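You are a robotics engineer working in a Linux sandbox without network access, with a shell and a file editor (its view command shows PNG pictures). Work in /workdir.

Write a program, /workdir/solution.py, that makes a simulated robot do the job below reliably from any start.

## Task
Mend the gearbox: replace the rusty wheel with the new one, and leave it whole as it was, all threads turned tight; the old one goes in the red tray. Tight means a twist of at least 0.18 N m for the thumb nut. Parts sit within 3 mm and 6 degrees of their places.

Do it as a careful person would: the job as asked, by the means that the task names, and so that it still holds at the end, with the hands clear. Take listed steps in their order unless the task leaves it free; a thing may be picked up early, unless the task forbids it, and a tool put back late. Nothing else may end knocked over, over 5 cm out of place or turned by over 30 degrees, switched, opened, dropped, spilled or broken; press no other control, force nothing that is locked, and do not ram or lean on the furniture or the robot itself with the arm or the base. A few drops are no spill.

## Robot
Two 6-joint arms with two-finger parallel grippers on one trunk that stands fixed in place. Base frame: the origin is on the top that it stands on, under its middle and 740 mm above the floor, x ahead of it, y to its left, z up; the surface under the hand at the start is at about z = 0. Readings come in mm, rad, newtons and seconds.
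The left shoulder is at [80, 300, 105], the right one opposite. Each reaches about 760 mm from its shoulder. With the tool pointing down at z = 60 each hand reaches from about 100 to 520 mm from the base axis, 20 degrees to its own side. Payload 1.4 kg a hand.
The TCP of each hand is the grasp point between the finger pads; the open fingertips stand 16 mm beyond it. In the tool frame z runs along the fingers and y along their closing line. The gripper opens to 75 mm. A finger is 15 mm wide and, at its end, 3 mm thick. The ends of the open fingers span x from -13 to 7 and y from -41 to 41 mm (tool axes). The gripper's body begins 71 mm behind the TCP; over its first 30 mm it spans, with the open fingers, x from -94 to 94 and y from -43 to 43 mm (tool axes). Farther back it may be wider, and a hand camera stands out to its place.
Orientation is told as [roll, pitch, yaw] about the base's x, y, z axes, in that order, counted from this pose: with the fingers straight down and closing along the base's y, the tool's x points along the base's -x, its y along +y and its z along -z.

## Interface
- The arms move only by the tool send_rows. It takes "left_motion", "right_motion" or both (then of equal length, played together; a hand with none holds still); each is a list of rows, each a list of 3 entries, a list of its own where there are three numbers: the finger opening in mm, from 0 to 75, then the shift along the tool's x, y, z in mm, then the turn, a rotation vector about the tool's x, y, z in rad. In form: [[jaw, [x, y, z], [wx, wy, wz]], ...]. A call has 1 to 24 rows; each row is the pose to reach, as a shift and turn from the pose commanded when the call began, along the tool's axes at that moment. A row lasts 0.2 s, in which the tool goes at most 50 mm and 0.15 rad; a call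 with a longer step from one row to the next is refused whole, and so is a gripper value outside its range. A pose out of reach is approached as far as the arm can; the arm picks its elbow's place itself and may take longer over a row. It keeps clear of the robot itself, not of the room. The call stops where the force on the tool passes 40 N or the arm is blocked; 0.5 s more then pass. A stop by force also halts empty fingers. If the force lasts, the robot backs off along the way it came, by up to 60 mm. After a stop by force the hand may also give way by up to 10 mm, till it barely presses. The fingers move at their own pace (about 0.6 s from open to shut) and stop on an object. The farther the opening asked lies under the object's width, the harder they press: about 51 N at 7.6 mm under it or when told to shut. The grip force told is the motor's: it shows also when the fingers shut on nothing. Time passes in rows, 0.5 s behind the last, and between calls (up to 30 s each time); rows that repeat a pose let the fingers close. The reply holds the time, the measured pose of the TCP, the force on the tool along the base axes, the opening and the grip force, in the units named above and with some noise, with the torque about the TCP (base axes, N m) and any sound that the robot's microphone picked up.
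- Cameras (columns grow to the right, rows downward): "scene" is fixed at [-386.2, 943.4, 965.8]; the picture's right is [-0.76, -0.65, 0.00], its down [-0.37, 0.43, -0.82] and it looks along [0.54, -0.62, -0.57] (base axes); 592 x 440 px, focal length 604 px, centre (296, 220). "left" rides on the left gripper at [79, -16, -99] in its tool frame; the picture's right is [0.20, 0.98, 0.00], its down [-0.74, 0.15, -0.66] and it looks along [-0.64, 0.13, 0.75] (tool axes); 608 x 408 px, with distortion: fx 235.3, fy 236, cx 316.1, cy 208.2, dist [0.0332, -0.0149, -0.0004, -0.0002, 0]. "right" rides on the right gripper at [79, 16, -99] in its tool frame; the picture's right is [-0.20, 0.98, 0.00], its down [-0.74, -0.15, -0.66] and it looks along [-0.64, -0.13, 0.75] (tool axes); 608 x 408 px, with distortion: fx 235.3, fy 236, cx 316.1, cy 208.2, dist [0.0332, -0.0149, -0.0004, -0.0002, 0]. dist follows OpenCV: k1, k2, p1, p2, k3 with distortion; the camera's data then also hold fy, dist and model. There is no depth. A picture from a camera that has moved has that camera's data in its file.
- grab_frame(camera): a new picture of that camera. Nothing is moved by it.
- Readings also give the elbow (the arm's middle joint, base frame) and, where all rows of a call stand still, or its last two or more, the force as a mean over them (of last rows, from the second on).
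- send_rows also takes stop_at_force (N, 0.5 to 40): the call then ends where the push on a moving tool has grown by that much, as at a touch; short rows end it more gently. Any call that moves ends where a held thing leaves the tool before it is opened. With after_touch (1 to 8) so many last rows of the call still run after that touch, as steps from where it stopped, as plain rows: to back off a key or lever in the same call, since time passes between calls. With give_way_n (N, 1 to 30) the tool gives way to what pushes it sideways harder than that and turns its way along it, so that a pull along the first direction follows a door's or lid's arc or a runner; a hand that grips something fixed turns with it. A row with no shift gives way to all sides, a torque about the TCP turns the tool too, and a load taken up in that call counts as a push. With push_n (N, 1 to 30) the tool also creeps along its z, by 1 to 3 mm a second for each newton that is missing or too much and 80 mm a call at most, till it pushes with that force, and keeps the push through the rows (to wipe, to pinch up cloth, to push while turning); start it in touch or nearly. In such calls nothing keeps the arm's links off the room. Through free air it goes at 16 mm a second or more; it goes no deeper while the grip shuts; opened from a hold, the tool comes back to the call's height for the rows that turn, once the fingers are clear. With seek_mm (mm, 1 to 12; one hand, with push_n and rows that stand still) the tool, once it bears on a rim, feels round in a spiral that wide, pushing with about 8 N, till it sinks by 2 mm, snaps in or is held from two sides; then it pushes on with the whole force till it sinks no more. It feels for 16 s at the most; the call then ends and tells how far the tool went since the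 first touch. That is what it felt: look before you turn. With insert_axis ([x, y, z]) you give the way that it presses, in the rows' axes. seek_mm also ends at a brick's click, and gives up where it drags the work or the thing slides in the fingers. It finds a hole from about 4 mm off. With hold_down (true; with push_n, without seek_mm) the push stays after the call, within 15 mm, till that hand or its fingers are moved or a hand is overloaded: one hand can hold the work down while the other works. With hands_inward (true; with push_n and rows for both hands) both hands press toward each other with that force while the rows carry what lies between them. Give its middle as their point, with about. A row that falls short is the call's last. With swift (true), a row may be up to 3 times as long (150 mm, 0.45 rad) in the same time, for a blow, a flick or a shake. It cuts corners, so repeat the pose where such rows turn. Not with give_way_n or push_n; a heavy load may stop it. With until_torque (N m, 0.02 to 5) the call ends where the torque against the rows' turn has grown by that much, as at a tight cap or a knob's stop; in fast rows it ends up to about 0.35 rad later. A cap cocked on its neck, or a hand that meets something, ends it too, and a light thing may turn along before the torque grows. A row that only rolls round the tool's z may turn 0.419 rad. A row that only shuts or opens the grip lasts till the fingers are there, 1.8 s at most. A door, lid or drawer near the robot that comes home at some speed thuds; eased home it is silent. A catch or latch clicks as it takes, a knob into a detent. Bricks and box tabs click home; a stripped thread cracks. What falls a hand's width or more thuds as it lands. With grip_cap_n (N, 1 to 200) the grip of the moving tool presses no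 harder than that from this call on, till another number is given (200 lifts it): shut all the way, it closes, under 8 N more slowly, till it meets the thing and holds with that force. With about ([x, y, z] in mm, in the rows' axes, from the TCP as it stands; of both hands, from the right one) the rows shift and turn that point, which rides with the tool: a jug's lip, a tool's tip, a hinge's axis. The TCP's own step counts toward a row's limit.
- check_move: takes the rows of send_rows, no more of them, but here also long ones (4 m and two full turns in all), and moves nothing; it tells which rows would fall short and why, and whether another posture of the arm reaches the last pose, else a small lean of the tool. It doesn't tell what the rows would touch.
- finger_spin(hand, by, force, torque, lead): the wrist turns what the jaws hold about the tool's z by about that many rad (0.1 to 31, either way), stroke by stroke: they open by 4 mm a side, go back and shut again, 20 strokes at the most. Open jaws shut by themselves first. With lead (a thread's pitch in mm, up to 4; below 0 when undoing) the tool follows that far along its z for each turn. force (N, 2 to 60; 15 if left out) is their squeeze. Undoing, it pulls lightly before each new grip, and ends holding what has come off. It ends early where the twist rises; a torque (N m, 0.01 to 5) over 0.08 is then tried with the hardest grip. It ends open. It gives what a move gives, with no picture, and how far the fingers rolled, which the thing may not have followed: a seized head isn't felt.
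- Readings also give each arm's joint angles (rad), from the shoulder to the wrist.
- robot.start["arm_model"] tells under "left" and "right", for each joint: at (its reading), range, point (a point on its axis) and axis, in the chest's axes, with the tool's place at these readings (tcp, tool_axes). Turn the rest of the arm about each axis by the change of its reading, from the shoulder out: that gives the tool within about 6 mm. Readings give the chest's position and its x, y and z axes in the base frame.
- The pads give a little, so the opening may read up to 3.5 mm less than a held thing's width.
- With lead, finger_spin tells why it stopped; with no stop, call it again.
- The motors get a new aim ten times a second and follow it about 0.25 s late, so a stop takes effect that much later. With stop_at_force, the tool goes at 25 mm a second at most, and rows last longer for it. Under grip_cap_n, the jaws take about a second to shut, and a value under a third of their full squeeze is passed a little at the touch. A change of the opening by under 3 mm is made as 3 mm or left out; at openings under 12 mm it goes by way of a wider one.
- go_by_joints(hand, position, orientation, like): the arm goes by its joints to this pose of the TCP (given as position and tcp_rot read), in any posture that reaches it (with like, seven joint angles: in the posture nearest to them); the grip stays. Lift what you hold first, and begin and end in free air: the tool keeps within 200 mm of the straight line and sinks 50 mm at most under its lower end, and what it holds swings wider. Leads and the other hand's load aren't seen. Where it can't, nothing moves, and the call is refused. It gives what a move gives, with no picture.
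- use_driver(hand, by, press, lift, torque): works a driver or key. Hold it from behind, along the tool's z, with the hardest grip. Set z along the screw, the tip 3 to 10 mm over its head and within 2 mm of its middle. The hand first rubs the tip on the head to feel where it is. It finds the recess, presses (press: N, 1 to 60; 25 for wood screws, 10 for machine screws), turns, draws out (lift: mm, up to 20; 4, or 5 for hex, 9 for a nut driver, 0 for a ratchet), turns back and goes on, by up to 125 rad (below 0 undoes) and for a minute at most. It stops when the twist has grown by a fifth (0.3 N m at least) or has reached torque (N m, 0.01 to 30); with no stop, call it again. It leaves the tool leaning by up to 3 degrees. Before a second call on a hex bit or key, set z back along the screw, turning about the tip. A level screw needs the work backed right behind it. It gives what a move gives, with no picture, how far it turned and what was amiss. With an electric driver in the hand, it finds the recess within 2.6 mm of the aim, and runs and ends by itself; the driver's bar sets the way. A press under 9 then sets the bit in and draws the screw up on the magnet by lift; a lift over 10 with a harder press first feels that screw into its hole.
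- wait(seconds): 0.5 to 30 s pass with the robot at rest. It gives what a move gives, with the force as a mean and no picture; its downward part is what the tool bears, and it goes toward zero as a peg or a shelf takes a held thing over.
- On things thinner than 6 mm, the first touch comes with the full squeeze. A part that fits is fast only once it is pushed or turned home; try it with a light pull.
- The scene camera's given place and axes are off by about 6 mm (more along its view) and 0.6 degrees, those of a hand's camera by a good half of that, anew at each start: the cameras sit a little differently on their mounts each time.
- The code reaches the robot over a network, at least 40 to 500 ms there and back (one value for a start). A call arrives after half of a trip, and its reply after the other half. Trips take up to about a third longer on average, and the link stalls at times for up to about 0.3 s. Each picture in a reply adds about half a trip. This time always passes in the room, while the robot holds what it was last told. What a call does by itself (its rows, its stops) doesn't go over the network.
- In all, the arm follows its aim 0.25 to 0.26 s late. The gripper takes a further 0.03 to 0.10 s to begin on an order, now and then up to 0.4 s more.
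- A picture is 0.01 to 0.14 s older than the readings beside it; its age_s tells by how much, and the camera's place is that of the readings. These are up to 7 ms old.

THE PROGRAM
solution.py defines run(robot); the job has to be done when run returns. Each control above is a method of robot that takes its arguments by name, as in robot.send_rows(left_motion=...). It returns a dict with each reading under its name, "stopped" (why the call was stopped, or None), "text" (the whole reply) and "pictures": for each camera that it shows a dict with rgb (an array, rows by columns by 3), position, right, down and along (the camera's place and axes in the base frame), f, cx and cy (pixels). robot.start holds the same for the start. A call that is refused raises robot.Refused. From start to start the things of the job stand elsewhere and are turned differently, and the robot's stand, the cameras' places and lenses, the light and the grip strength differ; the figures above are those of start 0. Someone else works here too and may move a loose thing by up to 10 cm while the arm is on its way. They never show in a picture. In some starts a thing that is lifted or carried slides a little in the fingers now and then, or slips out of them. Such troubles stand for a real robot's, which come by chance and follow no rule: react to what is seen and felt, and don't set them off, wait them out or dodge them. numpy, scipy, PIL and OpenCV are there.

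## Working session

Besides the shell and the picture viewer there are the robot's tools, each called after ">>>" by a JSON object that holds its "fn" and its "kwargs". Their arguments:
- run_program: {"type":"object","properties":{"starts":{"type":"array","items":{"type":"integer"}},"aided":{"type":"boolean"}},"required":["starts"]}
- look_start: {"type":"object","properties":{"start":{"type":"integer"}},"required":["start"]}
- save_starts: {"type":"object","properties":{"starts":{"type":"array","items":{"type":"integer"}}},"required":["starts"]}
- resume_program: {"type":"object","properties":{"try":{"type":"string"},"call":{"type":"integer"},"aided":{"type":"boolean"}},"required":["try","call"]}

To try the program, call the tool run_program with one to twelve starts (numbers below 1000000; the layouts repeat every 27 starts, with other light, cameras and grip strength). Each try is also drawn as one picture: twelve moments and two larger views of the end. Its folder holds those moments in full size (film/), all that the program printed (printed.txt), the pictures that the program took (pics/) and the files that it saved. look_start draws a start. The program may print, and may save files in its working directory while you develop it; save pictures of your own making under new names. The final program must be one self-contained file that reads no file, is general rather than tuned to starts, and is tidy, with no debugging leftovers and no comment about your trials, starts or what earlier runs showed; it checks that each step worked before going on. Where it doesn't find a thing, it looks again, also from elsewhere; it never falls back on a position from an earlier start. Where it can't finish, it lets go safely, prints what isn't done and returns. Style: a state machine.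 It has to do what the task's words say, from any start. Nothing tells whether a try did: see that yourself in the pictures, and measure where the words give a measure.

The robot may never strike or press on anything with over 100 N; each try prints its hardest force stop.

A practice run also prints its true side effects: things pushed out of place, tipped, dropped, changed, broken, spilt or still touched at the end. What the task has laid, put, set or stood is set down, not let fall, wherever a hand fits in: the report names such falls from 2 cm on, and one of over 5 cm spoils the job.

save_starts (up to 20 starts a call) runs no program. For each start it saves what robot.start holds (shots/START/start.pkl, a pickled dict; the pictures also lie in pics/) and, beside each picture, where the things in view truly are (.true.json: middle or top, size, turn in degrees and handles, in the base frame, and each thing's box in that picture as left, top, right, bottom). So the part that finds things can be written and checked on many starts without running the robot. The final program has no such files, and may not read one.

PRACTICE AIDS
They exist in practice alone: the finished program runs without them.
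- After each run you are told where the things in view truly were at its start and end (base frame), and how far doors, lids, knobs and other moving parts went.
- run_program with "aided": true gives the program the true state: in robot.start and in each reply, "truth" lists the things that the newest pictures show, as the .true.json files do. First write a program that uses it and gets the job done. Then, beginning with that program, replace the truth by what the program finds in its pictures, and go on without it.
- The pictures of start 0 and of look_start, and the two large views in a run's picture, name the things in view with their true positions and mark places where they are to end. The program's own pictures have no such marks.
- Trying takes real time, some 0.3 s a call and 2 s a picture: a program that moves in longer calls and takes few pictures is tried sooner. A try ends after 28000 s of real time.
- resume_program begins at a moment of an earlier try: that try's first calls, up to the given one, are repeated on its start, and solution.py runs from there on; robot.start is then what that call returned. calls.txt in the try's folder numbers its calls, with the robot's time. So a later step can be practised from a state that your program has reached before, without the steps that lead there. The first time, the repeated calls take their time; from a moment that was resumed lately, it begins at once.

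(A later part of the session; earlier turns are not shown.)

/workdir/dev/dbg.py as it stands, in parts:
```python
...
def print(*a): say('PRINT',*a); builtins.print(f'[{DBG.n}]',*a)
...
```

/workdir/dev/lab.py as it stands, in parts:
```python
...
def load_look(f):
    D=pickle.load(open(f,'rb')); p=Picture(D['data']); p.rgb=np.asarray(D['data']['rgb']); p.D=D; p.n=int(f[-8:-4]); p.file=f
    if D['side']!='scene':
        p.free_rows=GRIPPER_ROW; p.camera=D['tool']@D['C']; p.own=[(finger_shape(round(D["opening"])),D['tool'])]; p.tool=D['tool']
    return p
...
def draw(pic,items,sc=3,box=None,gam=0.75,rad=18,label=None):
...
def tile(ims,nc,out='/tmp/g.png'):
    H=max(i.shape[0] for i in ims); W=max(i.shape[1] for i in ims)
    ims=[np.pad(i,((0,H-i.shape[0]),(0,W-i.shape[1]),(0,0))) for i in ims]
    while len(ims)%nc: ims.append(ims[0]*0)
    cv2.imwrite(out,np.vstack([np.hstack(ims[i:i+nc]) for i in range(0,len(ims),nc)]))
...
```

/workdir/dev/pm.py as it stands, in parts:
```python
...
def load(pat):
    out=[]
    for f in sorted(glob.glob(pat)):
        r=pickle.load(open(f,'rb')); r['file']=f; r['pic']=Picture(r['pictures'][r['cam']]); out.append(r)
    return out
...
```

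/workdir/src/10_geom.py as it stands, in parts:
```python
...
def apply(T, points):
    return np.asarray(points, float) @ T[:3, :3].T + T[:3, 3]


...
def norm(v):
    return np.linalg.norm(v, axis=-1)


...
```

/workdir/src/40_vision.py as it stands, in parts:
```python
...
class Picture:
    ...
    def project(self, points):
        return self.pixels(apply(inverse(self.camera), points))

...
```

```bash
cd /workdir && cat src/60_cell.py
```

```text
# ---------------------------------------------------------------- what the robot knows

ALL_ROUND = np.arange(0, 2 * np.pi - 0.01, np.pi / 12)


class Part:
    """A loose thing. It is mounted on the gearbox, held in a hand or lying about, and may be lost."""

    def __init__(self, name, shape, hues, period, seat=None, entry=0.0, grip=(0, 0, 0), width=0.0,
                 headings=ALL_ROUND, rest=np.eye(4)):
        self.name, self.shape, self.hues = name, shape, hues
        self.period = period                    # the least turn after which it looks the same
        self.seat, self.entry = seat, entry     # its place in the gearbox, and the height where it meets its pin
        self.grip, self.width, self.headings = np.array(grip, float), width, headings
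        self.rest = rest                        # how it lies on a table
        self.mounted = seat                     # its pose in the gearbox's frame
        self.lying, self.lost = None, False     # its pose in the base frame; if lost, the last one known
        self.hand = self.held = self.gripped = None

    @property
    def jaw(self):
        return self.width + 14

    def place(self, mounted=None, lying=None, hand=None, held=None):
        if self.hand:
            self.hand.load = None
        self.mounted, self.lying, self.lost = mounted, lying, False
        self.hand, self.held, self.gripped = hand, held, held
        if hand:
            hand.load = self

    def lose(self, near=None):
        self.place(lying=near)
        self.lost = True

    def alike(self, pose):
        return [pose @ flat(0, 0, 0, yaw) for yaw in np.arange(0, 2 * np.pi - 0.01, self.period)]


class Table:
    """Where the table was bare when it was last seen."""
    STEP, CORNER, CELLS = 5.0, np.array([0.0, -600.0]), (101, 241)

    def __init__(self):
        self.points = lattice(*map(np.arange, self.CELLS), [0]).reshape(*self.CELLS, 3) * self.STEP + [*self.CORNER, 0]
        self.bare = np.zeros(self.CELLS, np.uint8)
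        self.distance = np.zeros(self.CELLS)

    def learn(self, picture, carried):
        eye, uv = picture.camera[:3, 3], picture.project(self.points)
        wood = cv2.medianBlur(picture.hue("wood").astype(np.float32), 5)
        glare = (picture.hue("grey") > 0.3) & (picture.tint[2] > 0.2) & (wood < 0.5)
        unclear = np.maximum(picture.covered(carried), cv2.dilate(glare.astype(np.float32), np.ones((5, 5))))
        seen = picture.holds(uv) & (norm(self.points - eye) < 2.3 * eye[2]) & (picture.sample(uv, unclear) == 0)
        self.bare[seen] = picture.sample(uv, wood)[seen] > 0.5
        self.distance = self.STEP * cv2.distanceTransform(np.pad(self.bare, 1), cv2.DIST_L2, 5)[1:-1, 1:-1]

    def room(self, points):
        """How far it is from each point to the nearest place that is not known to be bare."""
        cell = ((points[..., :2] - self.CORNER) / self.STEP).round().astype(int).clip(0, np.array(self.CELLS) - 1)
        return self.distance[cell[..., 0], cell[..., 1]]


def moved_rows(rows, T):
    return np.c_[apply(T, rows[:, :3]), rows[:, 3:6] @ T[:3, :3].T, rows[:, 6:]]


def best_fit(fits):
    return max(fits, key=lambda fit: fit[1])


class Cell:
    """The hands, the gearbox and the loose things, and how pictures bring them up to date."""

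    def __init__(self, robot):
        self.link, self.table = Link(robot), Table()
        self.hands = [Hand(self.link, side) for side in ("right", "left")]
        self.housing, self.pole, self.box = housing_shape(), pole_shape(), None
        # Kalman filter: the gearbox's x, y and yaw, then the joint offsets of both arms
        self.state, self.spread = np.zeros(15), np.eye(15) * 0.04 ** 2

        wheel, nut, grey = wheel_shape(), nut_shape(), ("grey",)
        along_arm = np.add.outer([-np.pi / 2, np.pi / 2], [0, -0.25, 0.25]).ravel()
        self.crank = Part("crank", crank_shape(), ("grey", "red"), 2 * np.pi, flat(SHAFT, 0, 49), 63.5, (0, 0, 20.5), 26,
                          along_arm, frame(rodrigues([-0.187, 0, 0]), (0, 0, 2.4)))
        self.nuts = [Part("thumb nut", nut, grey, TOOTH, flat(x, 0, 46.2), 58, (0, 0, 19.5), 29) for x in STUDS]
        self.cover = Part("cover", cover_shape(), grey, 2 * np.pi, flat(0, 0, 42), 60, (*KNOB, 24.5), 17.5)
        self.old, self.new = [Part(name, wheel, hues, TOOTH, flat(AXLE, 0, 28), 43, (0, 0, 34), 21)
                              for name, hues in (("rusty wheel", ("rust",)), ("new wheel", grey))]
        self.brass = Part("brass wheel", brass_shape(), (), TOOTH, flat(SHAFT, 0, 28, TOOTH / 2))
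        self.tray = Part("red tray", tray_shape(), ("red",), np.pi)
        self.parts = [self.crank, *self.nuts, self.cover, self.old, self.new, self.brass, self.tray]
        self.new.lose()
        self.tray.lose()

    def pose_of(self, part):
        if part.hand:
            return part.hand.pose() @ part.held
        return part.lying if part.mounted is None else self.box @ part.mounted

    def carried(self):
        return [(hand.load.shape, self.pose_of(hand.load)) for hand in self.hands if hand.load]

    def things(self, but=None):
        """Shape and pose of all that is known to stand on the table."""
        if self.box is None:
            return []
        standing = [p for p in self.parts if p is not but and not p.hand and not p.lost]
        return [(self.housing, self.box), (self.pole, np.eye(4))] + [(p.shape, self.pose_of(p)) for p in standing]

    def clearance(self, points, but=None):
        least = 100.0
        for shape, pose in self.things(but):
            local = apply(inverse(pose), points)
            near = local[((local > shape.skin.min(0) - 40) & (local < shape.skin.max(0) + 40)).all(1)]
            if len(near):
                least = min(least, shape.distance(near).min())
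        return least

    def look(self, hand):
        picture = hand.look()
        hand.check_load()
        if hand.load:
            self.fit_held(hand.load, picture)
        if hand.calibrated:
            self.table.learn(picture, self.carried())
        return picture

    def fit_held(self, part, picture):
        """How the part sits in the fingers: about as it was gripped, unless the picture says that it has slid."""
        tool = part.hand.pose()

        def fit(held, slack, stages):
            T, share = align(picture, lambda T: moved_rows(picture.visible(part.shape, T @ held), held), tool, slack, stages)
            return inverse(tool) @ T @ held, share

        firm = fit(part.gripped, [1.5, 0.5, 0.5, 0.005, 0.006, 0.04], FINE)
        slid = best_fit(fit(part.held, [4, 0.6, 4, 0.01, 0.1, 0.1], stages) for stages in (FINE, WIDE))
        if slid[1] > max(firm[1] + 0.04, 0.3):
            part.held = part.gripped = slid[0]
        elif firm[1] > 0.25:
            part.held = firm[0]
        return max(firm[1], slid[1])

    # -------- the gearbox

    def box_rows(self, picture, box):
        pieces = [(self.housing, np.eye(4))] + [(p.shape, p.mounted) for p in self.parts if p.mounted is not None]
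        placed, carried = [(shape, box @ at) for shape, at in pieces], self.carried()
        return np.vstack([moved_rows(picture.visible(*placed[i], carried + placed[:i] + placed[i + 1:]), at)
                          for i, (_, at) in enumerate(pieces)])

    def find_box(self, picture):
        def fit(guess, stages):
            return align(picture, lambda box: self.box_rows(picture, box), guess, [15, 15, 15, 0.1, 0.1, 0.1], stages)

        best = (None, 0) if self.box is None else fit(self.box, WIDE[1:])
        if best[1] < 0.42:
            for guess in plate_guesses(picture, self.box):
                best = best_fit([best, fit(guess, WIDE)])
                if best[1] > 0.42:
                    break
        return best

    def sight_box(self, hand):
        """Takes a picture and sets the hand's pose by the gearbox in it. None if it doesn't show."""
        picture = self.look(hand)
        seen, share = self.find_box(picture)
        if share < 0.36 or not self.reckon(hand, inverse(seen) @ hand.pose()):
            return None
        hand.place_camera(picture)
        return picture

    def reckon(self, hand, relative):
        """Brings in a sighting of the tool's pose in the gearbox's frame. False if it can't be true."""
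        q, own = hand.read_joints(), 3 + 6 * self.hands.index(hand) + np.arange(6)

        def update(state, spread):
            now = state
            for _ in range(3):
                tool, J = hand.chain.solve(q + now[own])
                box = flat(now[0], now[1], 0, now[2])
                H = np.zeros((6, 15))
                H[:, own], H[0, 0], H[1, 1], H[:, 2] = J, -1, -1, -np.r_[np.cross(UP, tool[:3, 3] - box[:3, 3]), UP]
                miss = gap(tool, box @ relative) + H @ (now - state)
                S = H @ spread @ H.T + np.diag([1.0] * 3 + [0.006 ** 2] * 3) + J @ J.T * 0.004 ** 2
                gain = np.linalg.solve(S, H @ spread).T
                now = state + gain @ miss
            return now, spread - gain @ H @ spread, miss @ np.linalg.solve(S, miss)

        state, spread, surprise = update(self.state, self.spread + np.diag([0.05, 0.05, 1e-6] + [1e-7] * 12))
        if self.box is None or surprise > 25:
            box = hand.chain.pose(q + self.state[own]) @ inverse(relative)
            spread = self.spread.copy()
            spread[:3], spread[:, :3] = 0, 0
            state, spread, surprise = update(np.r_[box[:2, 3], yaw_of(box), self.state[3:]],
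                                             spread + np.diag([1e4, 1e4, 1] + [0] * 12))
            if surprise > 60:
                return False
        self.state, self.spread, self.box = state, spread, flat(state[0], state[1], 0, state[2])
        hand.offsets, hand.calibrated = state[own], True
        for _ in range(2):
            tool, J = hand.chain.solve(q + hand.offsets)
            hand.offsets = hand.offsets + np.linalg.solve(J, gap(tool, self.box @ relative))
        return True

    def fit_mounted(self, part, picture, guesses, slack):
        """The pose in the gearbox's frame that fits best, from any of the guesses, and the share of edges found."""
        others = self.things(part) + self.carried()
        pose, share = best_fit(align(picture, lambda T: picture.visible(part.shape, T, others), self.box @ guess, slack)
                               for guess in guesses)
        return inverse(self.box) @ pose, share

    # -------- loose things

    def spot(self, part, picture):
        """Looks for a lying part in a picture, first where it was. True if it is there."""
        others = self.things(part) + self.carried()
        finder = Finder(picture, part.shape, part.hues, others)
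        phases = [flat(0, 0, 0, k * TOOTH / 3) for k in ((0, 1, -1) if part in (self.old, self.new) else (0,))]
        depth = 1.0 if part is not self.new else 8.0

        def fit(guess):
            pose, share = best_fit(align(picture, lambda T: picture.visible(part.shape, T, others), guess @ phase,
                                         [8, 8, depth, 0.015, 0.015, 0.15], WIDE) for phase in phases)
            colour = finder.score(pose)
            return pose, (share + colour / 4) * (colour > 0.35 and -8 < pose[2, 3] < 25)

        pose, merit = (None, 0) if part.lost else fit(part.lying)
        if merit < 0.72:
            yaws = np.arange(0, part.period, 0.26) if part.period > 1 else [0]
            stances = [flat(0, 0, 0, yaw) @ part.rest for yaw in yaws]
            fits = [fit(guess) for guess in finder.guesses(self.table.points, stances)]
            pose, merit = best_fit([(pose, merit + 0.07), *fits])
        self.merit = merit
        if merit > 0.5:
            part.place(lying=pose)
        return merit > 0.5
```

```bash
cd /workdir && cat src/70_moves.py
```

```text
# ---------------------------------------------------------------- moving about and handling parts

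CRUISE, MARGIN = 52.0, 13.0   # on its way, all of a hand stays this high, and this far from known things
LEANS = (0.0, 0.19, -0.19, 0.38, 0.55)


def in_the_open(tool):
    """Is this a place to choose for a hand: off the wall on the right, and off what stands at the back?"""
    return tool[0, 3] < 390 and -405 < tool[1, 3] < 470


class Handler(Cell):
    """Looks for parts, picks them up and sets them down."""

    def __init__(self, robot):
        super().__init__(robot)
        self.used_spots = [np.zeros(3)]

    def lift_clear(self, pose, body):
        pose = raised(pose, max(0.0, CRUISE - apply(pose, body)[:, 2].min()))
        while self.clearance(apply(pose, body)) < MARGIN and pose[2, 3] < 170:
            pose = raised(pose, 5)
        return pose

    def travel(self, hand, goal, jaw=None):
        """Straight up, across and straight down, after the other hand has made way."""
        for other in self.hands:
            if other is not hand and other.pose()[1, 3] * other.mirror[1, 1] < 270:
                self.retire(other)
        body = hand_points(max(hand.opening, jaw or 0))
        if hand.load:
            body = np.vstack([body, apply(hand.load.held, hand.load.shape.skin)])
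        way = [self.lift_clear(pose, body) for pose in hand.way(hand.pose(), goal)]
        heights = np.array([pose[2, 3] for pose in way])
        heights = np.minimum(np.maximum.accumulate(heights), np.maximum.accumulate(heights[::-1])[::-1])
        way = [hand.leaned(raised(pose, z - pose[2, 3])) for pose, z in zip(way, heights)]
        aims = [hand.aim_for(pose) for pose in (way[0], *way, way[-1], hand.leaned(goal))]
        if not hand.glide(*aims, jaw=jaw):
            raise Trouble(f"the {hand.side} hand was stopped on its way")

    def retire(self, hand):
        side = hand.mirror[1, 1]
        goal = pointing((255, 385 * side, 150), 0.4 * side, 0.1)
        if norm(gap(hand.pose(), goal)[:3]) > 25:
            self.travel(hand, goal)

    def viewpoint(self, hand, target, roll):
        """A pose from which the target shows ahead of the fingers; None if the hand has none."""
        for lean, above in ((0.15, 0.3), (0.35, 0.3), (0.0, 0.45), (0.55, 0.3), (0.7, 0.2), (-0.15, 0.6), (-0.35, 0.6)):
            tool = pointing((0, 0, 150), hand.chain.bearing(target) + roll, lean)
            camera = tool @ hand.camera
            ray = camera[:3, :3] @ [0, -above, 1]
            tool = shifted(tool, target - camera[:3, 3] - ray * (target[2] - camera[2, 3]) / ray[2])
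            if in_the_open(tool) and hand.reaches(tool):
                return tool
        return None

    def view(self, target, roll=0.0, hands=None):
        """Brings the nearest hand that can to where it sees the target, and returns it."""
        for hand in sorted(hands or self.hands, key=lambda h: norm(target[:2] - h.chain.foot)):
            tool = self.viewpoint(hand, np.asarray(target, float), roll)
            if tool is not None:
                self.travel(hand, tool, None if hand.load else OPEN)
                return hand
        return None

    def overlook(self, hand, outward, radius=205):
        """Brings a hand to where it has a wide view of the table, in a direction turned outward from straight ahead."""
        bearing = outward * hand.mirror[1, 1]
        place = apply(flat(*hand.chain.foot, 0, bearing), (radius, 0, 155))
        self.travel(hand, pointing(place, bearing), None if hand.load else OPEN)

    def locate_box(self, hand):
        for roll in () if self.box is None else (0, 0.5):
            if self.view(apply(self.box, (0, 0, 20)), roll, [hand]) and self.sight_box(hand):
                return
        for outward, radius in ((-0.95, 205), (-0.65, 250), (-1.1, 290), (-0.8, 330), (-0.35, 205)):
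            self.overlook(hand, outward, radius)
            if self.sight_box(hand):
                return
        raise Trouble(f"the {hand.side} hand doesn't find the gearbox")

    def see_box(self, hand):
        """A picture with the gearbox in it, from where the hand is."""
        picture = self.sight_box(hand) or self.sight_box(hand)
        if picture is None:
            self.locate_box(hand)
            raise Trouble("the gearbox was not where it had been")
        return picture

    def glimpse(self, part, place, roll):
        """Looks at a place. Where the part shows, that is noted as a place to look again."""
        hand = self.view(place * [1, 1, 0], roll)
        seen = hand is not None and self.spot(part, self.look(hand))
        part.lose(part.lying)
        return seen

    def locate(self, part):
        """Looks for a lost part, round where it was and then all over the table, till two views of it agree."""
        if not part.lost:
            return
        places = lattice([170, 290, 410], np.arange(-450, 451, 150.0), [0])
        near = np.array([330, -330 if part is self.tray else 260, 0]) if part.lying is None else part.lying[:3, 3]
        places = np.vstack([near, places[np.argsort(norm(places - near))]])
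        for count, roll in ((1, 0.0), (1, 0.8), (7, 0.0), (4, -0.8), (99, 0.4)):
            for place in places[:count]:
                if not self.glimpse(part, place, roll):
                    continue
                for turn in (0.5, -0.5):
                    first = part.lying
                    if self.glimpse(part, first[:3, 3], roll + turn) and norm(gap(first, part.lying)[:3]) < 22:
                        return part.place(lying=part.lying)
        raise Trouble(f"the {part.name} is nowhere to be seen")

    # -------- picking up

    def awkwardness(self, hand, tool):
        """The arm's strain, and at the gearbox how far the camera is from its best side."""
        at_box = norm(tool[:2, 3] - self.box[:2, 3]) < 90
        return hand.strain(tool) + at_box * 0.25 * wrap(heading_of(tool) - yaw_of(self.box) - np.pi / 2) ** 2

    def can_work(self, hand, part, tool):
        """Can the hand hold the part at this pose, open its fingers there and rise?"""
        fingers = np.vstack([hand_points(part.width), hand_points(part.jaw)])
        return hand.reaches(tool) and hand.reaches(raised(tool, 24)) and self.clearance(apply(tool, fingers), part) > 0.5

    def choose_grip(self, part, goals, leans=LEANS):
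        """The easiest hand and tool pose, in the part's frame, that serve for one of the goals too; else for none."""
        pose = self.pose_of(part)
        grips = [(hand, pointing(part.grip, heading, lean), abs(lean))
                 for hand in self.hands for heading in part.headings for lean in leans]
        grips = sorted(((self.awkwardness(hand, pose @ grip) + 2 * lean, hand, grip) for hand, grip, lean in grips
                        if hand.radius(pose @ grip) < 560), key=lambda option: option[0])
        best = (np.inf, None, None)
        for cost, hand, grip in grips:
            if cost < best[0] and self.can_work(hand, part, pose @ grip):
                cost += self.best_goal(hand, part, grip, goals)[0] if goals else 0
                best = min(best, (cost, hand, grip), key=lambda option: option[0])
        if best[1] is None:
            raise Trouble(f"no hand can take the {part.name}")
        return best[1:]

    def best_goal(self, hand, part, grip, goals):
        """Cost and pose of the easiest goal for a part in this grip; None in place of it if none can be reached."""
        options = sorted(((self.awkwardness(hand, goal @ grip), goal) for goal in goals if hand.radius(goal @ grip) < 560),
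                         key=lambda option: option[0])
        return next((option for option in options[:4] if self.can_work(hand, part, option[1] @ grip)), (8.0, None))

    def close_in(self, hand, part, grip):
        """Brings the open fingers round a part, with a look at each stage. False if it has been moved."""
        def tool():
            return self.pose_of(part) @ grip

        for height in (45, 22, 0, 0):
            before = tool()
            if height == 45:
                self.travel(hand, raised(before, height), part.jaw)
            elif norm(gap(hand.pose(), raised(before, height))[:3]) > 3:
                hand.move(raised(before, height), pace=12)
            if height < 45:
                hand.settle(raised(before, height), *((1.5, 3.0, 0.03) if height else ()))
            if part.mounted is not None:
                self.see_box(hand)
            elif not self.spot(part, self.look(hand)):
                part.lose(part.lying)
                return False
            change = gap(before, tool())
            if norm(change[:2]) > 6 + height / 4 or abs(change[5]) > 0.3:
                return False
            if height == 0 and norm(gap(hand.pose(), tool())[:3]) < 1.3:
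                return True
        return hand.settle(tool(), 1.5, 2.0, 0.04)

    def reach_for(self, part, goals=None, leans=LEANS):
        for _ in range(5):
            self.locate(part)
            hand, grip = self.choose_grip(part, goals, leans)
            if self.close_in(hand, part, grip):
                return hand
        raise Trouble(f"the fingers don't get round the {part.name}")

    def squeeze(self, hand, part):
        hand.grip(0)
        if abs(hand.opening - part.width + 0.7) > 3.5:
            raise Trouble(f"the fingers have missed the {part.name}")

    def take(self, hand, part):
        """From now on the part goes with the hand, whose pads have centred it."""
        held = inverse(hand.pose()) @ self.pose_of(part)
        axis = apply(held, part.grip)
        held = turned(held, [-np.arcsin(held[1, 2]), 0, 0], axis)
        part.place(hand=hand, held=shifted(held, [0, -axis[1], 0]))

    def draw_up(self, part, height):
        """Lifts a held part till its underside is at a height, easing it where it sticks."""
        hand, stuck = part.hand, 0
        while (left := height - self.pose_of(part)[2, 3]) > 1:
            hand.shift(UP * min(left + 2, 20 - hand.lead()), pace=4)
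            if hand.lead() > 14:
                stuck += 1
                hand.wiggle(1.5 * stuck, 0.01 * stuck)
            if stuck > 3 or hand.stopped:
                return False
        return True

    def pick(self, part, goals=None):
        hand, mounted = self.reach_for(part, goals), part.mounted
        self.squeeze(hand, part)
        self.take(hand, part)
        self.look(hand)
        if not self.draw_up(part, self.pose_of(part)[2, 3] + 12 if mounted is None else part.entry + 6):
            pose = self.pose_of(part)
            hand.shift(UP * -hand.lead())
            part.place(*((None, pose) if mounted is None else (mounted, None)))
            raise Trouble(f"the {part.name} doesn't come up")

    def fetch(self, part, goals):
        """Gets the part into a hand that can put it at one of the goals, by way of the table if need be."""
        for _ in range(3):
            if not part.hand:
                self.pick(part, goals())
            goal = self.best_goal(part.hand, part, inverse(part.held), goals())[1]
            if goal is not None:
                return goal
            self.park(part, min(self.hands, key=lambda hand: hand.radius(goals()[0])))
        raise Trouble(f"no hand gets the {part.name} to its place")

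    # -------- setting down

    def footprint(self, part):
        fingers = apply(inverse(part.held), hand_points(part.jaw))
        points = np.vstack([part.shape.skin, fingers[fingers[:, 2] < 35]])
        return points[np.unique((points[:, :2] / 10).round(), axis=0, return_index=True)[1]]

    def parking_spot(self, part, taker):
        """A pose on bare table, within easy reach of the part's hand and of the hand that is to take it next."""
        hand, grip, outline = part.hand, inverse(part.held), self.footprint(part)
        spots = self.table.points[::3, ::3].reshape(-1, 3)
        spots = spots[(spots[:, 0] > 90) & (spots[:, 0] < 360) & (self.table.room(spots) > 25)]
        for foot in (hand.chain.foot, taker.chain.foot):
            spots = spots[abs(norm(spots[:, :2] - foot) - 315) < 135]
        costs = norm(spots - self.box[:3, 3]) / 500 + 2.0 * (norm(spots[:, None] - self.used_spots).min(1) < 50)
        options = []
        for yaw in ALL_ROUND:
            stance = flat(0, 0, 0, yaw) @ part.rest
            rooms = self.table.room(spots[:, None] + apply(stance, outline)).min(1, initial=99)
            for spot, cost, room in zip(spots, costs, rooms):
                pose = shifted(stance, spot)
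                if room > 14 and abs(hand.roll(pose @ grip)) < 1.6 and in_the_open(pose @ grip):
                    cost += hand.strain(pose @ grip) + max(0, taker.radius(pose) - 350) / 40 + max(0, 50 - room) / 20
                    options.append((cost, pose))
        for _, pose in sorted(options, key=lambda option: option[0])[:300]:
            if self.clearance(apply(pose, outline)) > 18 and self.can_work(hand, part, pose @ grip):
                return pose
        return None

    def park(self, part, taker=None):
        hand = part.hand
        for attempt in range(8):
            pose = self.parking_spot(part, taker or hand)
            if pose is None:
                self.overlook(hand, (0.3, -0.3, -0.8, -1.1)[attempt % 4], 205 if attempt < 4 else 280)
                self.look(hand)
                continue
            self.used_spots.append(pose[:3, 3])
            self.travel(hand, raised(pose, CRUISE) @ inverse(part.held))
            self.look(hand)
            if self.table.room(apply(pose, self.footprint(part))).min() > 6 and self.set_down(part, pose):
                return
        raise Trouble(f"there is no room for the {part.name}")

    def set_down(self, part, pose):
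        """Lowers a part from above a pose till it stands, and lets go. False if something is in the way."""
        hand = part.hand
        if not hand.move(raised(pose, 7) @ inverse(part.held), pace=12):
            return False
        hand.settle(raised(pose, 7) @ inverse(part.held), 2.0, 4.0, 0.02, 2)
        for step in (7, 4, 4, 4, 4):
            before = hand.pose()[2, 3]
            hand.shift(-UP * step, pace=3)
            if before - hand.pose()[2, 3] < 1.2 and hand.lead() < -4:
                break
        else:
            raise Trouble(f"the {part.name} finds nothing to stand on")
        if self.pose_of(part)[2, 3] - pose[2, 3] > 7:
            return False
        lying = self.pose_of(part)
        self.let_go(part, lying=raised(lying, pose[2, 3] - lying[2, 3]))
        if not self.spot(part, self.look(hand)):
            part.lose(part.lying)
        return True

    def let_go(self, part, **place):
        hand = part.hand
        hand.shift(UP * max(0.0, -2.5 - hand.lead()), rest=0)
        part.place(**place)
        hand.grip(part.jaw)
        hand.shift(UP * 30, pace=12)
```

```bash
cd /workdir && cat src/80_fit.py src/90_job.py
```

```text
# ---------------------------------------------------------------- fitting parts

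THREAD_START = 54.2   # height of a nut's underside where its thread takes
TIGHT = 0.45          # N m as the motors tell it, which includes their friction


class Fitter(Handler):
    """Puts parts on their pins and works the thumb nuts."""

    def height_of(self, part):
        return self.pose_of(part)[2, 3]

    def line_up(self, part, seat, height):
        """Holds the part over its seat, by looks at both."""
        hand = part.hand

        def tool():
            return self.box @ raised(seat, height - seat[2, 3]) @ inverse(part.held)

        hand.move(tool(), pace=10)
        for _ in range(5):
            hand.settle(tool(), 0.35, 0.9, 0.006 if part is self.cover else 0.014)
            self.see_box(hand)
            error = gap(hand.pose(), tool())
            if norm(error[:2]) < 0.5 and abs(error[5]) < (0.007 if part is self.cover else 0.03):
                return
            if norm(error[:2]) > 8:
                raise Trouble("the gearbox has moved")

    def sink(self, part, floor, push):
        """Lowers a part till it stops, and wiggles it where it stops above the floor. True if it gets there."""
        hand, wiggles = part.hand, [4.0, 3.2, 2.4]
        for _ in range(24):
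            before = self.height_of(part)
            lead = 5.5 if before > part.entry - 3 else push
            hand.shift(-UP * max(0.0, min(5.0, lead + hand.lead() + min(before - floor, 2.0))), pace=2.5)
            if before - self.height_of(part) > 0.4 or hand.lead() > 1 - lead:
                continue
            if self.height_of(part) < floor + 1.6:
                return True
            if not wiggles:
                break
            hand.wiggle(wiggles.pop(), 0.015 if part is self.cover else 0.06)
        return False

    def insert(self, part, seat, floor, push=6.0):
        """Brings a held part down on its pin or pins."""
        hand = part.hand
        self.travel(hand, self.box @ raised(seat, 76 - seat[2, 3]) @ inverse(part.held))
        self.see_box(hand)
        for _ in range(3):
            self.line_up(part, seat, part.entry + 2.5)
            if self.sink(part, floor, push):
                return
            self.draw_up(part, part.entry + 5)
        raise Trouble(f"the {part.name} doesn't go on")

    def seat_for(self, part, seat):
        """Fetches a part for a seat, and returns that seat turned as suits the hand."""
        goal = self.fetch(part, lambda: part.alike(self.box @ seat))
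        return inverse(self.box) @ goal

    def sits(self, part, picture):
        """Does the picture show the part in its seat?"""
        guesses = [raised(part.mounted, z) for z in (0, 3)]
        pose, share = self.fit_mounted(part, picture, guesses, [0.4, 0.4, 3, 0.01, 0.01, 0.05])
        return share > 0.28 and abs(pose[2, 3] - part.seat[2, 3]) < 2.2

    def check_seat(self, part, hand):
        for roll in (0.0, 0.7, -0.7, None):
            picture = self.sight_box(hand)
            if picture and self.sits(part, picture):
                return
            if roll is not None:
                self.view(self.pose_of(part)[:3, 3], roll, [hand])
        raise Trouble(f"the {part.name} doesn't sit in its place")

    # -------- thumb nuts

    def axis_of(self, nut):
        return apply(self.box @ nut.mounted, nut.grip)

    def heading_in(self, hand, low, high):
        middle = (low + high) / 2
        return middle + wrap(heading_of(hand.pose()) - middle)

    def regrip(self, hand, nut, start, end):
        hand.grip(nut.jaw - 2)
        if not hand.twirl(self.axis_of(nut), start, end):
            raise Trouble("the hand was stopped beside a thumb nut")
        self.squeeze(hand, nut)

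    def unscrew(self, nut):
        """Turns a nut till a light pull takes it off its stud."""
        hand = self.reach_for(nut, leans=(0.0,))
        low, high = hand.roll_span(self.axis_of(nut))
        heading, rise = self.heading_in(hand, low, high), (high - low) / (2 * np.pi) * THREAD
        for _ in range(18):
            self.regrip(hand, nut, heading, low)
            step = min(rise, THREAD_START - nut.mounted[2, 3])
            if not hand.twirl(self.axis_of(nut), low, high, step):
                raise Trouble("a thumb nut doesn't turn")
            nut.mounted, heading = raised(nut.mounted, step), high
            if nut.mounted[2, 3] > THREAD_START - 0.7:
                aim, before = hand.aim, hand.pose()[2, 3]
                hand.shift(UP * 8, pace=4)
                if hand.pose()[2, 3] - before > 2.5:
                    nut.mounted = raised(nut.mounted, hand.pose()[2, 3] - before)
                    self.take(hand, nut)
                    if self.draw_up(nut, nut.entry + 6):
                        return
                    nut.place(mounted=raised(nut.seat, THREAD_START - nut.seat[2, 3]))
                hand.glide(aim)
        raise Trouble("a thumb nut doesn't come off")

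    def twist(self, hand):
        return hand.reading("moment")[2]

    def tighten(self, hand, nut, heading):
        """Small turns till the twist is enough. Returns the new heading, and whether it is."""
        most = 0.0
        for count in range(12):
            hand.twirl(self.axis_of(nut), heading, heading - 0.06)
            heading, most = heading - 0.06, max(most, self.twist(hand))
            if most > TIGHT or (count > 3 and most < 0.17):
                break
        return heading, most > 0.75 * TIGHT

    def screw_down(self, hand, nut):
        """Turns a gripped nut down its stud till it is tight, and lets go of it."""
        low, high = hand.roll_span(self.axis_of(nut))
        heading = self.heading_in(hand, low, high)
        for _ in range(20):
            if heading - low < 1.0:
                self.regrip(hand, nut, heading, high)
                heading = high
            step = min((heading - low) / (2 * np.pi) * THREAD, nut.mounted[2, 3] - nut.seat[2, 3])
            ran = hand.twirl(self.axis_of(nut) - UP, heading, low, -step, until_torque=0.26)
            nut.mounted, heading = raised(nut.mounted, -step), self.heading_in(hand, low, high)
            if not ran or self.twist(hand) > 0.25:
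                if heading - low < 0.8:
                    self.regrip(hand, nut, heading, low + 2)
                    heading = low + 2
                heading, tight = self.tighten(hand, nut, heading)
                if tight:
                    hand.grip(nut.jaw)
                    hand.shift(UP * 30, pace=12)
                    return
        raise Trouble("a thumb nut doesn't get tight")


# ---------------------------------------------------------------- the job

class Step(Enum):
    SURVEY = "find the gearbox, the new wheel and the red tray"
    CRANK_OFF = "take off the crank"
    NUTS_OFF = "take off the thumb nuts"
    COVER_OFF = "take off the cover"
    OLD_WHEEL_OUT = "put the rusty wheel in the red tray"
    NEW_WHEEL_IN = "put in the new wheel"
    COVER_ON = "put the cover back"
    NUTS_ON = "turn the thumb nuts on tight"
    CRANK_ON = "put the crank back"
    INSPECT = "look the work over"
    DONE = "done"


class Job(Fitter):
    """One method for each step. Each can be begun again after trouble, and returns the step that follows."""

    def __init__(self, robot):
        super().__init__(robot)
        self.tight = set()

    def survey(self):
        for hand in self.hands:
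            if not hand.calibrated:
                if not hand.find_camera():
                    self.retire(hand)
                    hand.find_camera()
                self.locate_box(hand)
            self.locate_box(hand)
            for outward, radius in ((-0.75, 205), (-0.2, 260), (0.35, 205)):
                self.overlook(hand, outward, radius)
                picture = self.look(hand)
                for part in (self.tray, self.new):
                    if part.lying is None and self.spot(part, picture):
                        part.lose(part.lying)
        self.locate(self.tray)
        self.locate(self.new)
        return Step.CRANK_OFF

    def put_aside(self, part):
        if part.mounted is not None:
            self.pick(part)
        if part.hand:
            self.park(part)
        if part.lost:
            self.locate(part)

    def crank_off(self):
        self.put_aside(self.crank)
        return Step.NUTS_OFF

    def nuts_off(self):
        for nut in self.nuts:
            if nut.mounted is not None:
                self.unscrew(nut)
            self.put_aside(nut)
        return Step.COVER_OFF

    def cover_off(self):
        self.put_aside(self.cover)
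        return Step.OLD_WHEEL_OUT

    def in_tray(self, part):
        if part.lying is None or part.lost or self.tray.lost:
            return False
        return (abs(apply(inverse(self.tray.lying), part.lying[:3, 3])) < (55, 40, 12)).all()

    def old_wheel_out(self):
        old, tray = self.old, self.tray
        for _ in range(4):
            self.locate(tray)
            self.locate(old)
            if self.in_tray(old):
                return Step.NEW_WHEEL_IN
            goal = self.fetch(old, lambda: old.alike(flat(*tray.lying[:2, 3], 4)))
            self.travel(old.hand, raised(goal, CRUISE) @ inverse(old.held))
            if not self.spot(tray, self.look(old.hand)):
                tray.lose(tray.lying)
            elif norm(gap(goal, tray.lying)[:2]) < 12:
                self.set_down(old, goal)
        raise Trouble("the rusty wheel is not in the tray")

    def brass_turn(self, hand):
        """By how much the brass wheel is turned from how it stood."""
        brass = self.brass
        guesses = [brass.mounted @ flat(0, 0, 0, k * TOOTH / 4) for k in (0, 1, -1, 2)]
        pose, share = self.fit_mounted(brass, self.see_box(hand), guesses, [0.2, 0.2, 0.2, 0.002, 0.002, 0.2])
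        if share > 0.25:
            brass.mounted = brass.seat @ flat(0, 0, 0, wrap(yaw_of(pose) - yaw_of(brass.seat), TOOTH))
        return yaw_of(brass.mounted) - yaw_of(brass.seat)

    def mount(self, part, seat):
        self.insert(part, seat, seat[2, 3])
        hand = part.hand
        self.let_go(part, mounted=seat)
        self.check_seat(part, hand)
        return hand

    def new_wheel_in(self):
        new = self.new
        seat = self.seat_for(new, new.seat)
        self.travel(new.hand, self.box @ raised(seat, 48) @ inverse(new.held))
        hand = self.mount(new, seat @ flat(0, 0, 0, -self.brass_turn(new.hand)))
        self.brass_turn(hand)
        return Step.COVER_ON

    def cover_on(self):
        self.mount(self.cover, self.seat_for(self.cover, self.cover.seat))
        return Step.NUTS_ON

    def nuts_on(self):
        for nut in self.nuts:
            if nut in self.tight:
                continue
            if nut.mounted is None:
                seat = self.seat_for(nut, nut.seat)
                self.insert(nut, seat, THREAD_START)
                hand = nut.hand
                nut.place(mounted=raised(seat, THREAD_START - seat[2, 3]))
            else:
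                hand = self.reach_for(nut, leans=(0.0,))
                self.squeeze(hand, nut)
            self.screw_down(hand, nut)
            self.check_seat(nut, hand)
            self.tight.add(nut)
        return Step.CRANK_ON

    def crank_on(self):
        crank = self.crank
        turn = yaw_of(self.brass.mounted) - yaw_of(self.brass.seat)
        seat = self.seat_for(crank, crank.seat @ flat(0, 0, 0, turn))
        self.insert(crank, seat, seat[2, 3], push=20)
        hand = crank.hand
        hand.shift(UP * (-2.5 - hand.lead()))
        hand.glide(turned(hand.aim, -turn * UP, hand.aim[:3, 3]))
        self.let_go(crank, mounted=crank.seat)
        self.check_seat(crank, hand)
        return Step.INSPECT

    def inspect(self):
        for part in (self.tray, self.old):
            if not part.hand:
                part.lose(part.lying)
        self.old_wheel_out()
        return Step.DONE

    def recover(self):
        """Frees every hand that carries nothing from what it may be gripping."""
        for hand in self.hands:
            if not hand.load and hand.jaw == 0:
                hand.grip(min(OPEN, hand.opening + 14))

    def withdraw(self):
        """Sets down what is held, and takes the hands out of the way."""
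        for hand in self.hands:
            try:
                if hand.load:
                    self.park(hand.load)
                self.retire(hand)
            except Trouble as trouble:
                print(f"The {hand.side} hand is not clear: {trouble}.")

    def work(self, step):
        failures = Counter()
        while step is not Step.DONE and failures[step] < 5:
            try:
                self.recover()
                step = getattr(self, step.name.lower())()
            except Trouble as trouble:
                failures[step] += 1
                print(f"Trouble with '{step.value}': {trouble}.")
        self.withdraw()
        left = list(Step)[list(Step).index(step):-1]
        print("Not done: " + "; ".join(s.value for s in left) + "." if left else "The gearbox is mended.")


def run(robot):
    Job(robot).work(Step.SURVEY)
```

```bash
cd /workdir && cat dev/dbg.py dev/lab.py dev/ov.py dev/mk.sh dev/core.py dev/map.py dev/plays.py; ls runs | tail -40
```

```text
# ======== development hooks (not part of the final program)
import pickle, os, re, time, functools, traceback, sys
np.set_printoptions(precision=2,suppress=True,linewidth=220)
def brief(r):
    t=' | '.join(l for l in r['text'].split('\n') if not any(l.startswith(k) for k in('left_','right_','chest','time','left joints allow','right joints allow','taken')))
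    return t[:400]
class DBG: n=0; link=None; job=None; depth=0; log=[]; save=True
import builtins
def say(*a): builtins.print(f'[{DBG.n} {DBG.link.last["time"] if DBG.link else 0:.0f}s]'+' '*DBG.depth,*a,file=open('log.txt','a'))
def print(*a): say('PRINT',*a); builtins.print(f'[{DBG.n}]',*a)
_call=Link.call
def call(self,name,**a):
    r=_call(self,name,**a); DBG.n+=1; DBG.link=self
    b=brief(r)
    if b: say(f'!! {name}: {b}')
    return r
Link.call=call
_play=Hand.play
def play(self,aims,jaw=None,**k):
    a0=self.aim
    try: return _play(self,aims,jaw,**k)
    finally:
        pickle.dump(dict(n=DBG.n,side=self.side,a0=a0,aim=self.aim,known=not self.stopped,rows=len(aims),read=self.read_pose(),q=self.read_joints(),F=self.reading('force'),M=self.reading('moment'),jaw=self.opening,load=self.load and self.load.name,pose=self.pose(),t=self.link.last['time'],where=[f.name for f in traceback.extract_stack()[-6:-1]]),open('plays.pkl','ab'))
Hand.play=play
def snapshot():
    j=DBG.job
    return dict(box=j.box,parts=[dict(name=p.name,mounted=p.mounted,lying=p.lying,lost=p.lost,hand=p.hand and p.hand.side,held=p.held,gripped=p.gripped) for p in j.parts],bare=np.packbits(j.table.bare),state=j.state,spread=j.spread)
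_look=Hand.look
def look(self):
    p=_look(self); L=self.link.last; p.n=DBG.n
    if DBG.save: pickle.dump(dict(data={k:v for k,v in L['pictures'][self.side].items()},side=self.side,tool=self.pose(),C=self.camera,opening=self.opening,q=self.read_joints(),truth=L.get('truth'),time=L['time'],extra=snapshot(),where=[f.name for f in traceback.extract_stack()[:-1] if f.name not in('w','look')][-5:]),open(f'look_{DBG.n:04d}.pkl','wb'))
    return p
Hand.look=look
def hs(h):
    T=h.pose(); return f'{h.side[0]} p={T[:3,3].round(1)} hd={heading_of(T):.2f} tilt={tilt_of(T):.2f} lead={(h.aim[:3,3]-h.read_pose()[:3,3]).round(1)} F={h.reading("force")} Mz={h.reading("moment")[2]} jaw={h.opening}'
def nm(x):
    if isinstance(x,Part): return x.name
    if isinstance(x,Hand): return x.side
    if isinstance(x,np.ndarray) and x.shape==(4,4): return f'<{x[0,3]:.1f},{x[1,3]:.1f},{x[2,3]:.1f} y{np.degrees(yaw_of(x if x[2,2]>0 else x[:3,:3]@DOWN)):.1f} t{np.degrees(tilt_of(x)):.1f}>'
    if isinstance(x,(float,np.floating)): return f'{x:.2f}'
    if isinstance(x,tuple): return '('+', '.join(map(nm,x))+')'
    if isinstance(x,(bool,np.bool_,int,Enum)) or x is None: return str(x)
    if isinstance(x,np.ndarray) and x.size<7: return str(x)
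    return '.'
def trace(cls,name,before=True,after=None):
    f=getattr(cls,name)
    def w(self,*a,**k):
        if isinstance(self,Cell): DBG.job=self
        if before: say(f'> {name}',*map(nm,a))
        DBG.depth+=before
        try: r=f(self,*a,**k)
        finally: DBG.depth-=before
        if after: say(f'< {name}',*([] if before else map(nm,a)),'=',nm(r),after(self,*a))
        return r
    setattr(cls,name,w)
no=lambda *a:''
for n in 'survey crank_off nuts_off cover_off old_wheel_out new_wheel_in cover_on nuts_on crank_on inspect withdraw locate pick park insert unscrew screw_down'.split(): trace(Job,n)
trace(Job,'travel',False,lambda s,h,*a:hs(h))
for n in 'choose_grip parking_spot fit_mounted sits brass_turn'.split(): trace(Job,n,False,no)
trace(Job,'find_box',False,no)
trace(Job,'fit_held',False,lambda s,p,*a:f'grip at {apply(p.held,p.grip)} axis {p.held[:2,2]} yaw {np.degrees(yaw_of(DOWN@p.held[:3,:3])):.1f}'+(' SLID' if p.held is p.gripped else ''))
trace(Job,'spot',False,lambda s,p,*a:nm(p.lying)+f' merit {s.merit:.2f}')
for n in 'close_in squeeze tighten regrip'.split(): trace(Job,n,False,lambda s,h,*a:hs(h))
for n in 'draw_up line_up sink'.split(): trace(Job,n,False,lambda s,p,*a:hs(p.hand)+f' under={s.pose_of(p)[2,3]:.1f}')
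trace(Job,'set_down',False,no)
trace(Hand,'wiggle',False,lambda h,*a:hs(h))
trace(Hand,'twirl',False,lambda h,*a:hs(h))
trace(Hand,'find_camera',False,no)
PLAIN=(np.ndarray,float,int,bool,str,type(None),np.floating,np.bool_)
def plain(o): return {k:v for k,v in o.__dict__.items() if isinstance(v,PLAIN)}
def save_state(j,step):
    pickle.dump(dict(step=step,n=DBG.n,start=DBG.start,job=plain(j),table=plain(j.table),hands=[plain(h) for h in j.hands],parts=[({k:getattr(p,k) for k in KEEP if hasattr(p,k)},p.hand and p.hand.side) for p in j.parts],used=j.used_spots,tight=[n in j.tight for n in j.nuts]),open(f'state_{DBG.n:04d}.pkl','wb'))
KEEP='mounted lying lost held gripped'.split()
def hook(name):
    f=getattr(Job,name)
    def w(self):
        save_state(self,name.upper()); return f(self)
    setattr(Job,name,w)
for st in list(Step)[:-1]: hook(st.name.lower())
RESUME=None
def run(robot):
    if RESUME:
        S=pickle.load(open(RESUME,'rb')); now=dict(robot.start)
        class Shim:
            start={**S['start'],**now}; Refused=robot.Refused
            def __getattr__(self,k): return getattr(robot,k)
        Shim.start['arm_model']=S['start']['arm_model']
        j=Job(Shim()); DBG.n=S['n']; DBG.start=S['start']; j.__dict__.update(S['job']); j.table.__dict__.update(S['table'])
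        for h,d in zip(j.hands,S['hands']): h.__dict__.update(d)
        for p,(d,side) in zip(j.parts,S['parts']):
            p.__dict__.update(d); p.hand=next((h for h in j.hands if h.side==side),None)
            if p.hand: p.hand.load=p
        j.used_spots=S['used']; j.tight={n for n,t in zip(j.nuts,S['tight']) if t}; step=Step[S['step']]
    else:
        DBG.start={k:v for k,v in robot.start.items() if k!='pictures'}; j=Job(robot); step=Step.SURVEY
    DBG.job=j; DBG.link=j.link
    try: j.work(step)
    except Exception: print(traceback.format_exc())
    print('END',j.link.last['time'])
exec(open('/workdir/dev/core.py').read())
def load_look(f):
    D=pickle.load(open(f,'rb')); p=Picture(D['data']); p.rgb=np.asarray(D['data']['rgb']); p.D=D; p.n=int(f[-8:-4]); p.file=f
    if D['side']!='scene':
        p.free_rows=GRIPPER_ROW; p.camera=D['tool']@D['C']; p.own=[(finger_shape(round(D["opening"])),D['tool'])]; p.tool=D['tool']
    return p
def looks(d,*sel):
    fs=sorted(glob.glob(f'/workdir/runs/{d}/look_*.pkl'))
    if sel: fs=[f for f in fs if any((s[0]<=int(f[-8:-4])<=s[1]) if isinstance(s,tuple) else s==int(f[-8:-4]) for s in sel)]
    return [load_look(f) for f in fs]
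def draw(pic,items,sc=3,box=None,gam=0.75,rad=18,label=None):
    im=(255*(pic.rgb[:,:,::-1]/255.)**gam).astype(np.uint8)
    im=cv2.resize(im,None,fx=sc,fy=sc,interpolation=cv2.INTER_CUBIC)
    for uv,col in items:
        for p in uv:
            if np.isfinite(p).all() and abs(p).max()<2000: cv2.circle(im,(int(((p[0]+.5)*sc-.5)*16),int(((p[1]+.5)*sc-.5)*16)),rad,col,-1,cv2.LINE_AA,4)
    if box is not None:
        box=np.clip(box,0,[pic.width,pic.height]*2); im=im[int(box[1]*sc):int(box[3]*sc),int(box[0]*sc):int(box[2]*sc)].copy()
    if im.size==0: im=np.zeros((20,20,3),np.uint8)
    cv2.putText(im,label or str(getattr(pic,'n','')),(4,14),0,0.5,(0,255,255),1)
    return im
def show(pic,shape,T,sc=4,half=55,others=(),**k):
    r=pic.visible(shape,T,others); uv=pic.project(apply(T,r[:,:3])); c=uv.mean(0) if len(uv) else pic.project(T[:3,3]); h=np.broadcast_to(half,2)
    return draw(pic,[(uv,(0,255,0))],sc,np.r_[c-h,c+h].round(),**k)
def tile(ims,nc,out='/tmp/g.png'):
    H=max(i.shape[0] for i in ims); W=max(i.shape[1] for i in ims)
    ims=[np.pad(i,((0,H-i.shape[0]),(0,W-i.shape[1]),(0,0))) for i in ims]
    while len(ims)%nc: ims.append(ims[0]*0)
    cv2.imwrite(out,np.vstack([np.hstack(ims[i:i+nc]) for i in range(0,len(ims),nc)]))
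def bundle(build,PAR,data,fixed=(),sched=((3,1.5),(3,1),(2,.7),(2,.6)),prior=0.3):
    """data: dicts pic,T,(others,damp,build)"""
    names=[k for k in PAR if k not in fixed]; P0=dict(PAR); PAR=dict(PAR)
    for reach,sig in sched:
        cache={}; M=[]
        for d in data:
            b=d.get('build',build)
            if b not in cache:
                S=b(PAR); A=S.table; dP=[]
                for k in names:
                    q=dict(PAR); q[k]+=1e-3; B=b(q).table
                    dP.append((B[:,:3]-A[:,:3])*1e3 if len(B)==len(A) else A[:,:3]*0)
                S.table=np.c_[A,np.arange(len(A))]; cache[b]=(S,np.stack(dP,-1))
            S,dP=cache[b]; pic=d['pic']; rows=pic.visible(S,d['T'],d.get('others',())); seen=inverse(pic.camera)@d['T']
            uv,n=pic.outline(apply(seen,rows[:,:3]),rows[:,3:6]@seen[:3,:3].T)
            M.append((rows,dP[rows[:,14].astype(int)],uv,n)+pic.edges(uv,n,reach))
        x=np.zeros(len(names))
        for it in range(5):
            H=np.eye(len(names))*prior; b=-prior*(x+np.array([PAR[k]-P0[k] for k in names])); keep=[]; ee=[]
            for d,(rows,dP,uv,n,off,st) in zip(data,M):
                T=d['T']; pic=d['pic']; P=apply(T,rows[:,:3]+dP@x); cur=pic.project(P); res=((cur-uv)*n).sum(1)
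                o,w=nearest_edges(off,st,res,sig); w=w*rows[:,13]
                g=np.stack([((pic.project(P+0.01*e)-cur)*n).sum(1)*100 for e in np.eye(3)],1); c=T[:3,3]
                Jp=np.c_[g,np.cross(P-c,g)]; Jm=np.einsum('ni,nik->nk',g@T[:3,:3],dP); r=o-res
                Hp=np.linalg.inv(Jp.T@(Jp*w[:,None])+np.diag(d.get('damp',[.01]*3+[100]*3))); Hpm=Jp.T@(Jm*w[:,None]); bp=Jp.T@(w*r)
                H+=Jm.T@(Jm*w[:,None])-Hpm.T@Hp@Hpm; b+=Jm.T@(w*r)-Hpm.T@Hp@bp; keep.append((Hp,Hpm,bp)); ee.append(np.sqrt((w*r*r).sum()/w.sum())); d['q']=w.sum()/rows[:,13].sum()
            dx=np.linalg.solve(H,b); x+=dx
            for d,(Hp,Hpm,bp) in zip(data,keep): d['T']=nudged(d['T'],Hp@(bp-Hpm@dx))
        for k,v in zip(names,x): PAR[k]+=v
        print(reach,sig,'rms',np.mean(ee).round(3),'q',np.mean([d['q'] for d in data]).round(3))
    print({k:round(float(v),2) for k,v in PAR.items()})
    return PAR
# overlay: out dir scale ncols numbers
exec(open('/workdir/dev/lab.py').read())
SH={'crank':crank_shape(),'thumb nut':nut_shape(),'cover':cover_shape(),'rusty wheel':wheel_shape(),'new wheel':wheel_shape(),'brass wheel':brass_shape(),'red tray':tray_shape()}; HS=housing_shape()
def items(p):
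    E=p.D['extra']; out=[]
    if E['box'] is not None: out.append((HS,E['box'],(0,255,0)))
    for q in E['parts']:
        if q['hand']==p.D['side']: out.append((SH[q['name']],p.tool@q['held'],(0,255,255)))
        elif q['mounted'] is not None and E['box'] is not None: out.append((SH[q['name']],E['box']@q['mounted'],(0,255,0)))
        elif q['lying'] is not None: out.append((SH[q['name']],q['lying'],(0,0,255) if q['lost'] else (255,255,0)))
    return out
def overlay(p,sc,box=(0,0,608,300),rad=12):
    I=items(p); L=[]
    for i,(s,T,c) in enumerate(I):
        r=p.visible(s,T,[(a,b) for k,(a,b,_) in enumerate(I) if k!=i]); L.append((p.project(apply(T,r[:,:3])),c))
    return draw(p,L,sc,np.array(box),rad=rad,gam=0.85,label=f"{p.n}{p.D['side'][0]} {p.D['where'][-2]}")
if __name__=='__main__' and len(sys.argv)>3:
    sel=[tuple(map(int,a.split('-'))) if '-' in a else int(a) for a in sys.argv[4:]]
    tile([overlay(p,float(sys.argv[2]),rad=0 if float(sys.argv[2])<1 else 10) for p in looks(sys.argv[1],*sel)],int(sys.argv[3]))
#!/bin/sh
cd /workdir; cat src/[1-9]*.py dev/dbg.py $1 > solution.py; python3 -m py_compile solution.py
import glob,pickle,sys,os
src=''.join(open(f).read() for f in sorted(glob.glob('/workdir/src/[1-9]*.py')))
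exec(compile(src,'core','exec'))
np.set_printoptions(precision=2,suppress=True,linewidth=200)
exec(open('/workdir/dev/ov.py').read().split("if __name__")[0])
def tmap(p):
    E=p.D['extra']; n=Table.CELLS; b=np.unpackbits(E['bare'])[:n[0]*n[1]].reshape(n)
    im=cv2.resize(np.dstack([b*90+30,b*150+30,b*200+30]).astype(np.uint8)[::-1,::-1],None,fx=3,fy=3,interpolation=0)
    def px(P): return np.c_[(600-P[:,1])/5*3+1,(500-P[:,0])/5*3+1].round().astype(np.int32)
    for s,T,c in items(p):
        for r in s.hulls: cv2.polylines(im,[cv2.convexHull(px(apply(T,np.vstack(r))))],True,c,1)
    for y in (300,-300):
        for r in (200,450): cv2.circle(im,tuple(px(np.array([[60,y]]))[0].tolist()),int(r*.6),(255,80,80),1)
    cv2.putText(im,p.file.split('/')[-2]+f' {p.n}',(4,14),0,0.5,(0,255,255),1)
    return im
if __name__=='__main__' and len(sys.argv)>1:
    tile([tmap(load_look(sorted(f for f in glob.glob(f'/workdir/runs/{a.split(":")[0]}/look_*.pkl') if int(f[-8:-4])<=int(a.split(':')[1]))[-1])) for a in sys.argv[1:]],2)
exec(open('/workdir/dev/core.py').read())
def plays(d):
    f=open(f'/workdir/runs/{d}/plays.pkl','rb'); out=[]
    while True:
        try: out.append(pickle.load(f))
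        except EOFError: return out
def ps(T): return f'{T[:3,3].round(1)} hd {heading_of(T):.2f} z-axis {T[:3,2].round(2)}'
if __name__=='__main__' and len(sys.argv)>2:
    a,b=map(int,sys.argv[2].split('-'))
    for p in plays(sys.argv[1]):
        if a<=p['n']<=b: print(p['n'],p['side'][0],p['rows'],'read',ps(p['read']),'lead',(p['aim']-p['read'])[:3,3].round(1),'true',p['pose'][:3,3].round(1),'F',p['F'],p['jaw'],'/'.join(w for w in p['where'] if w not in 'w play glide'),*([p['q'].round(2)] if len(sys.argv)>3 else []))
007_start29
007_start3
007_start9
008_start0
009_start0
010_start0
011_start0
012_start0
013_start0
013_start1
013_start2
013_start3
014_start0
015_start0
015_start1
015_start2
015_start3
016_start0
016_start3
017_start11
017_start13
017_start15
017_start18
017_start19
017_start23
017_start4
017_start9
018_start27
018_start28
018_start31
018_start32
018_start36
018_start38
018_start40
018_start41
018_start45
018_start46
018_start48
018_start50
019_start0
```

```bash
cd /workdir && cat > /tmp/n1.py <<'EOF'
exec(open('/workdir/dev/ov.py').read().split("if __name__")[0])
out=[]
for d in ['018_start28','018_start32','018_start46','018_start27','018_start48','016_start3']:
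    for f in sorted(glob.glob(f'/workdir/runs/{d}/look_*.pkl')):
        D=pickle.load(open(f,'rb')); E=D['extra']
        for i,q in enumerate(E['parts']):
            if q['name']=='thumb nut':
                if q['hand']==D['side']: out.append((f,i,'held'))
                elif q['lying'] is not None and not q['lost'] and norm(q['lying'][:3,3]-D['tool'][:3,3])<75: out.append((f,i,'lying'))
print(len(out),Counter(o[2] for o in out))
pickle.dump(out,open('/tmp/nuts.pkl','wb'))
ims=[]
sel=[o for o in out if o[2]=='lying'][::3][:12]
for f,i,k in sel:
    p=load_look(f); q=p.D['extra']['parts'][i]
    T=q['lying']; c=p.project(apply(T,(0,0,9)))
    ims.append(draw(p,[],6,np.r_[c-40,c+40].round(),gam=0.7,label=f[-25:]))
tile(ims,4)
EOF
python3 /tmp/n1.py
```

```text
117 Counter({'held': 87, 'lying': 30})
```

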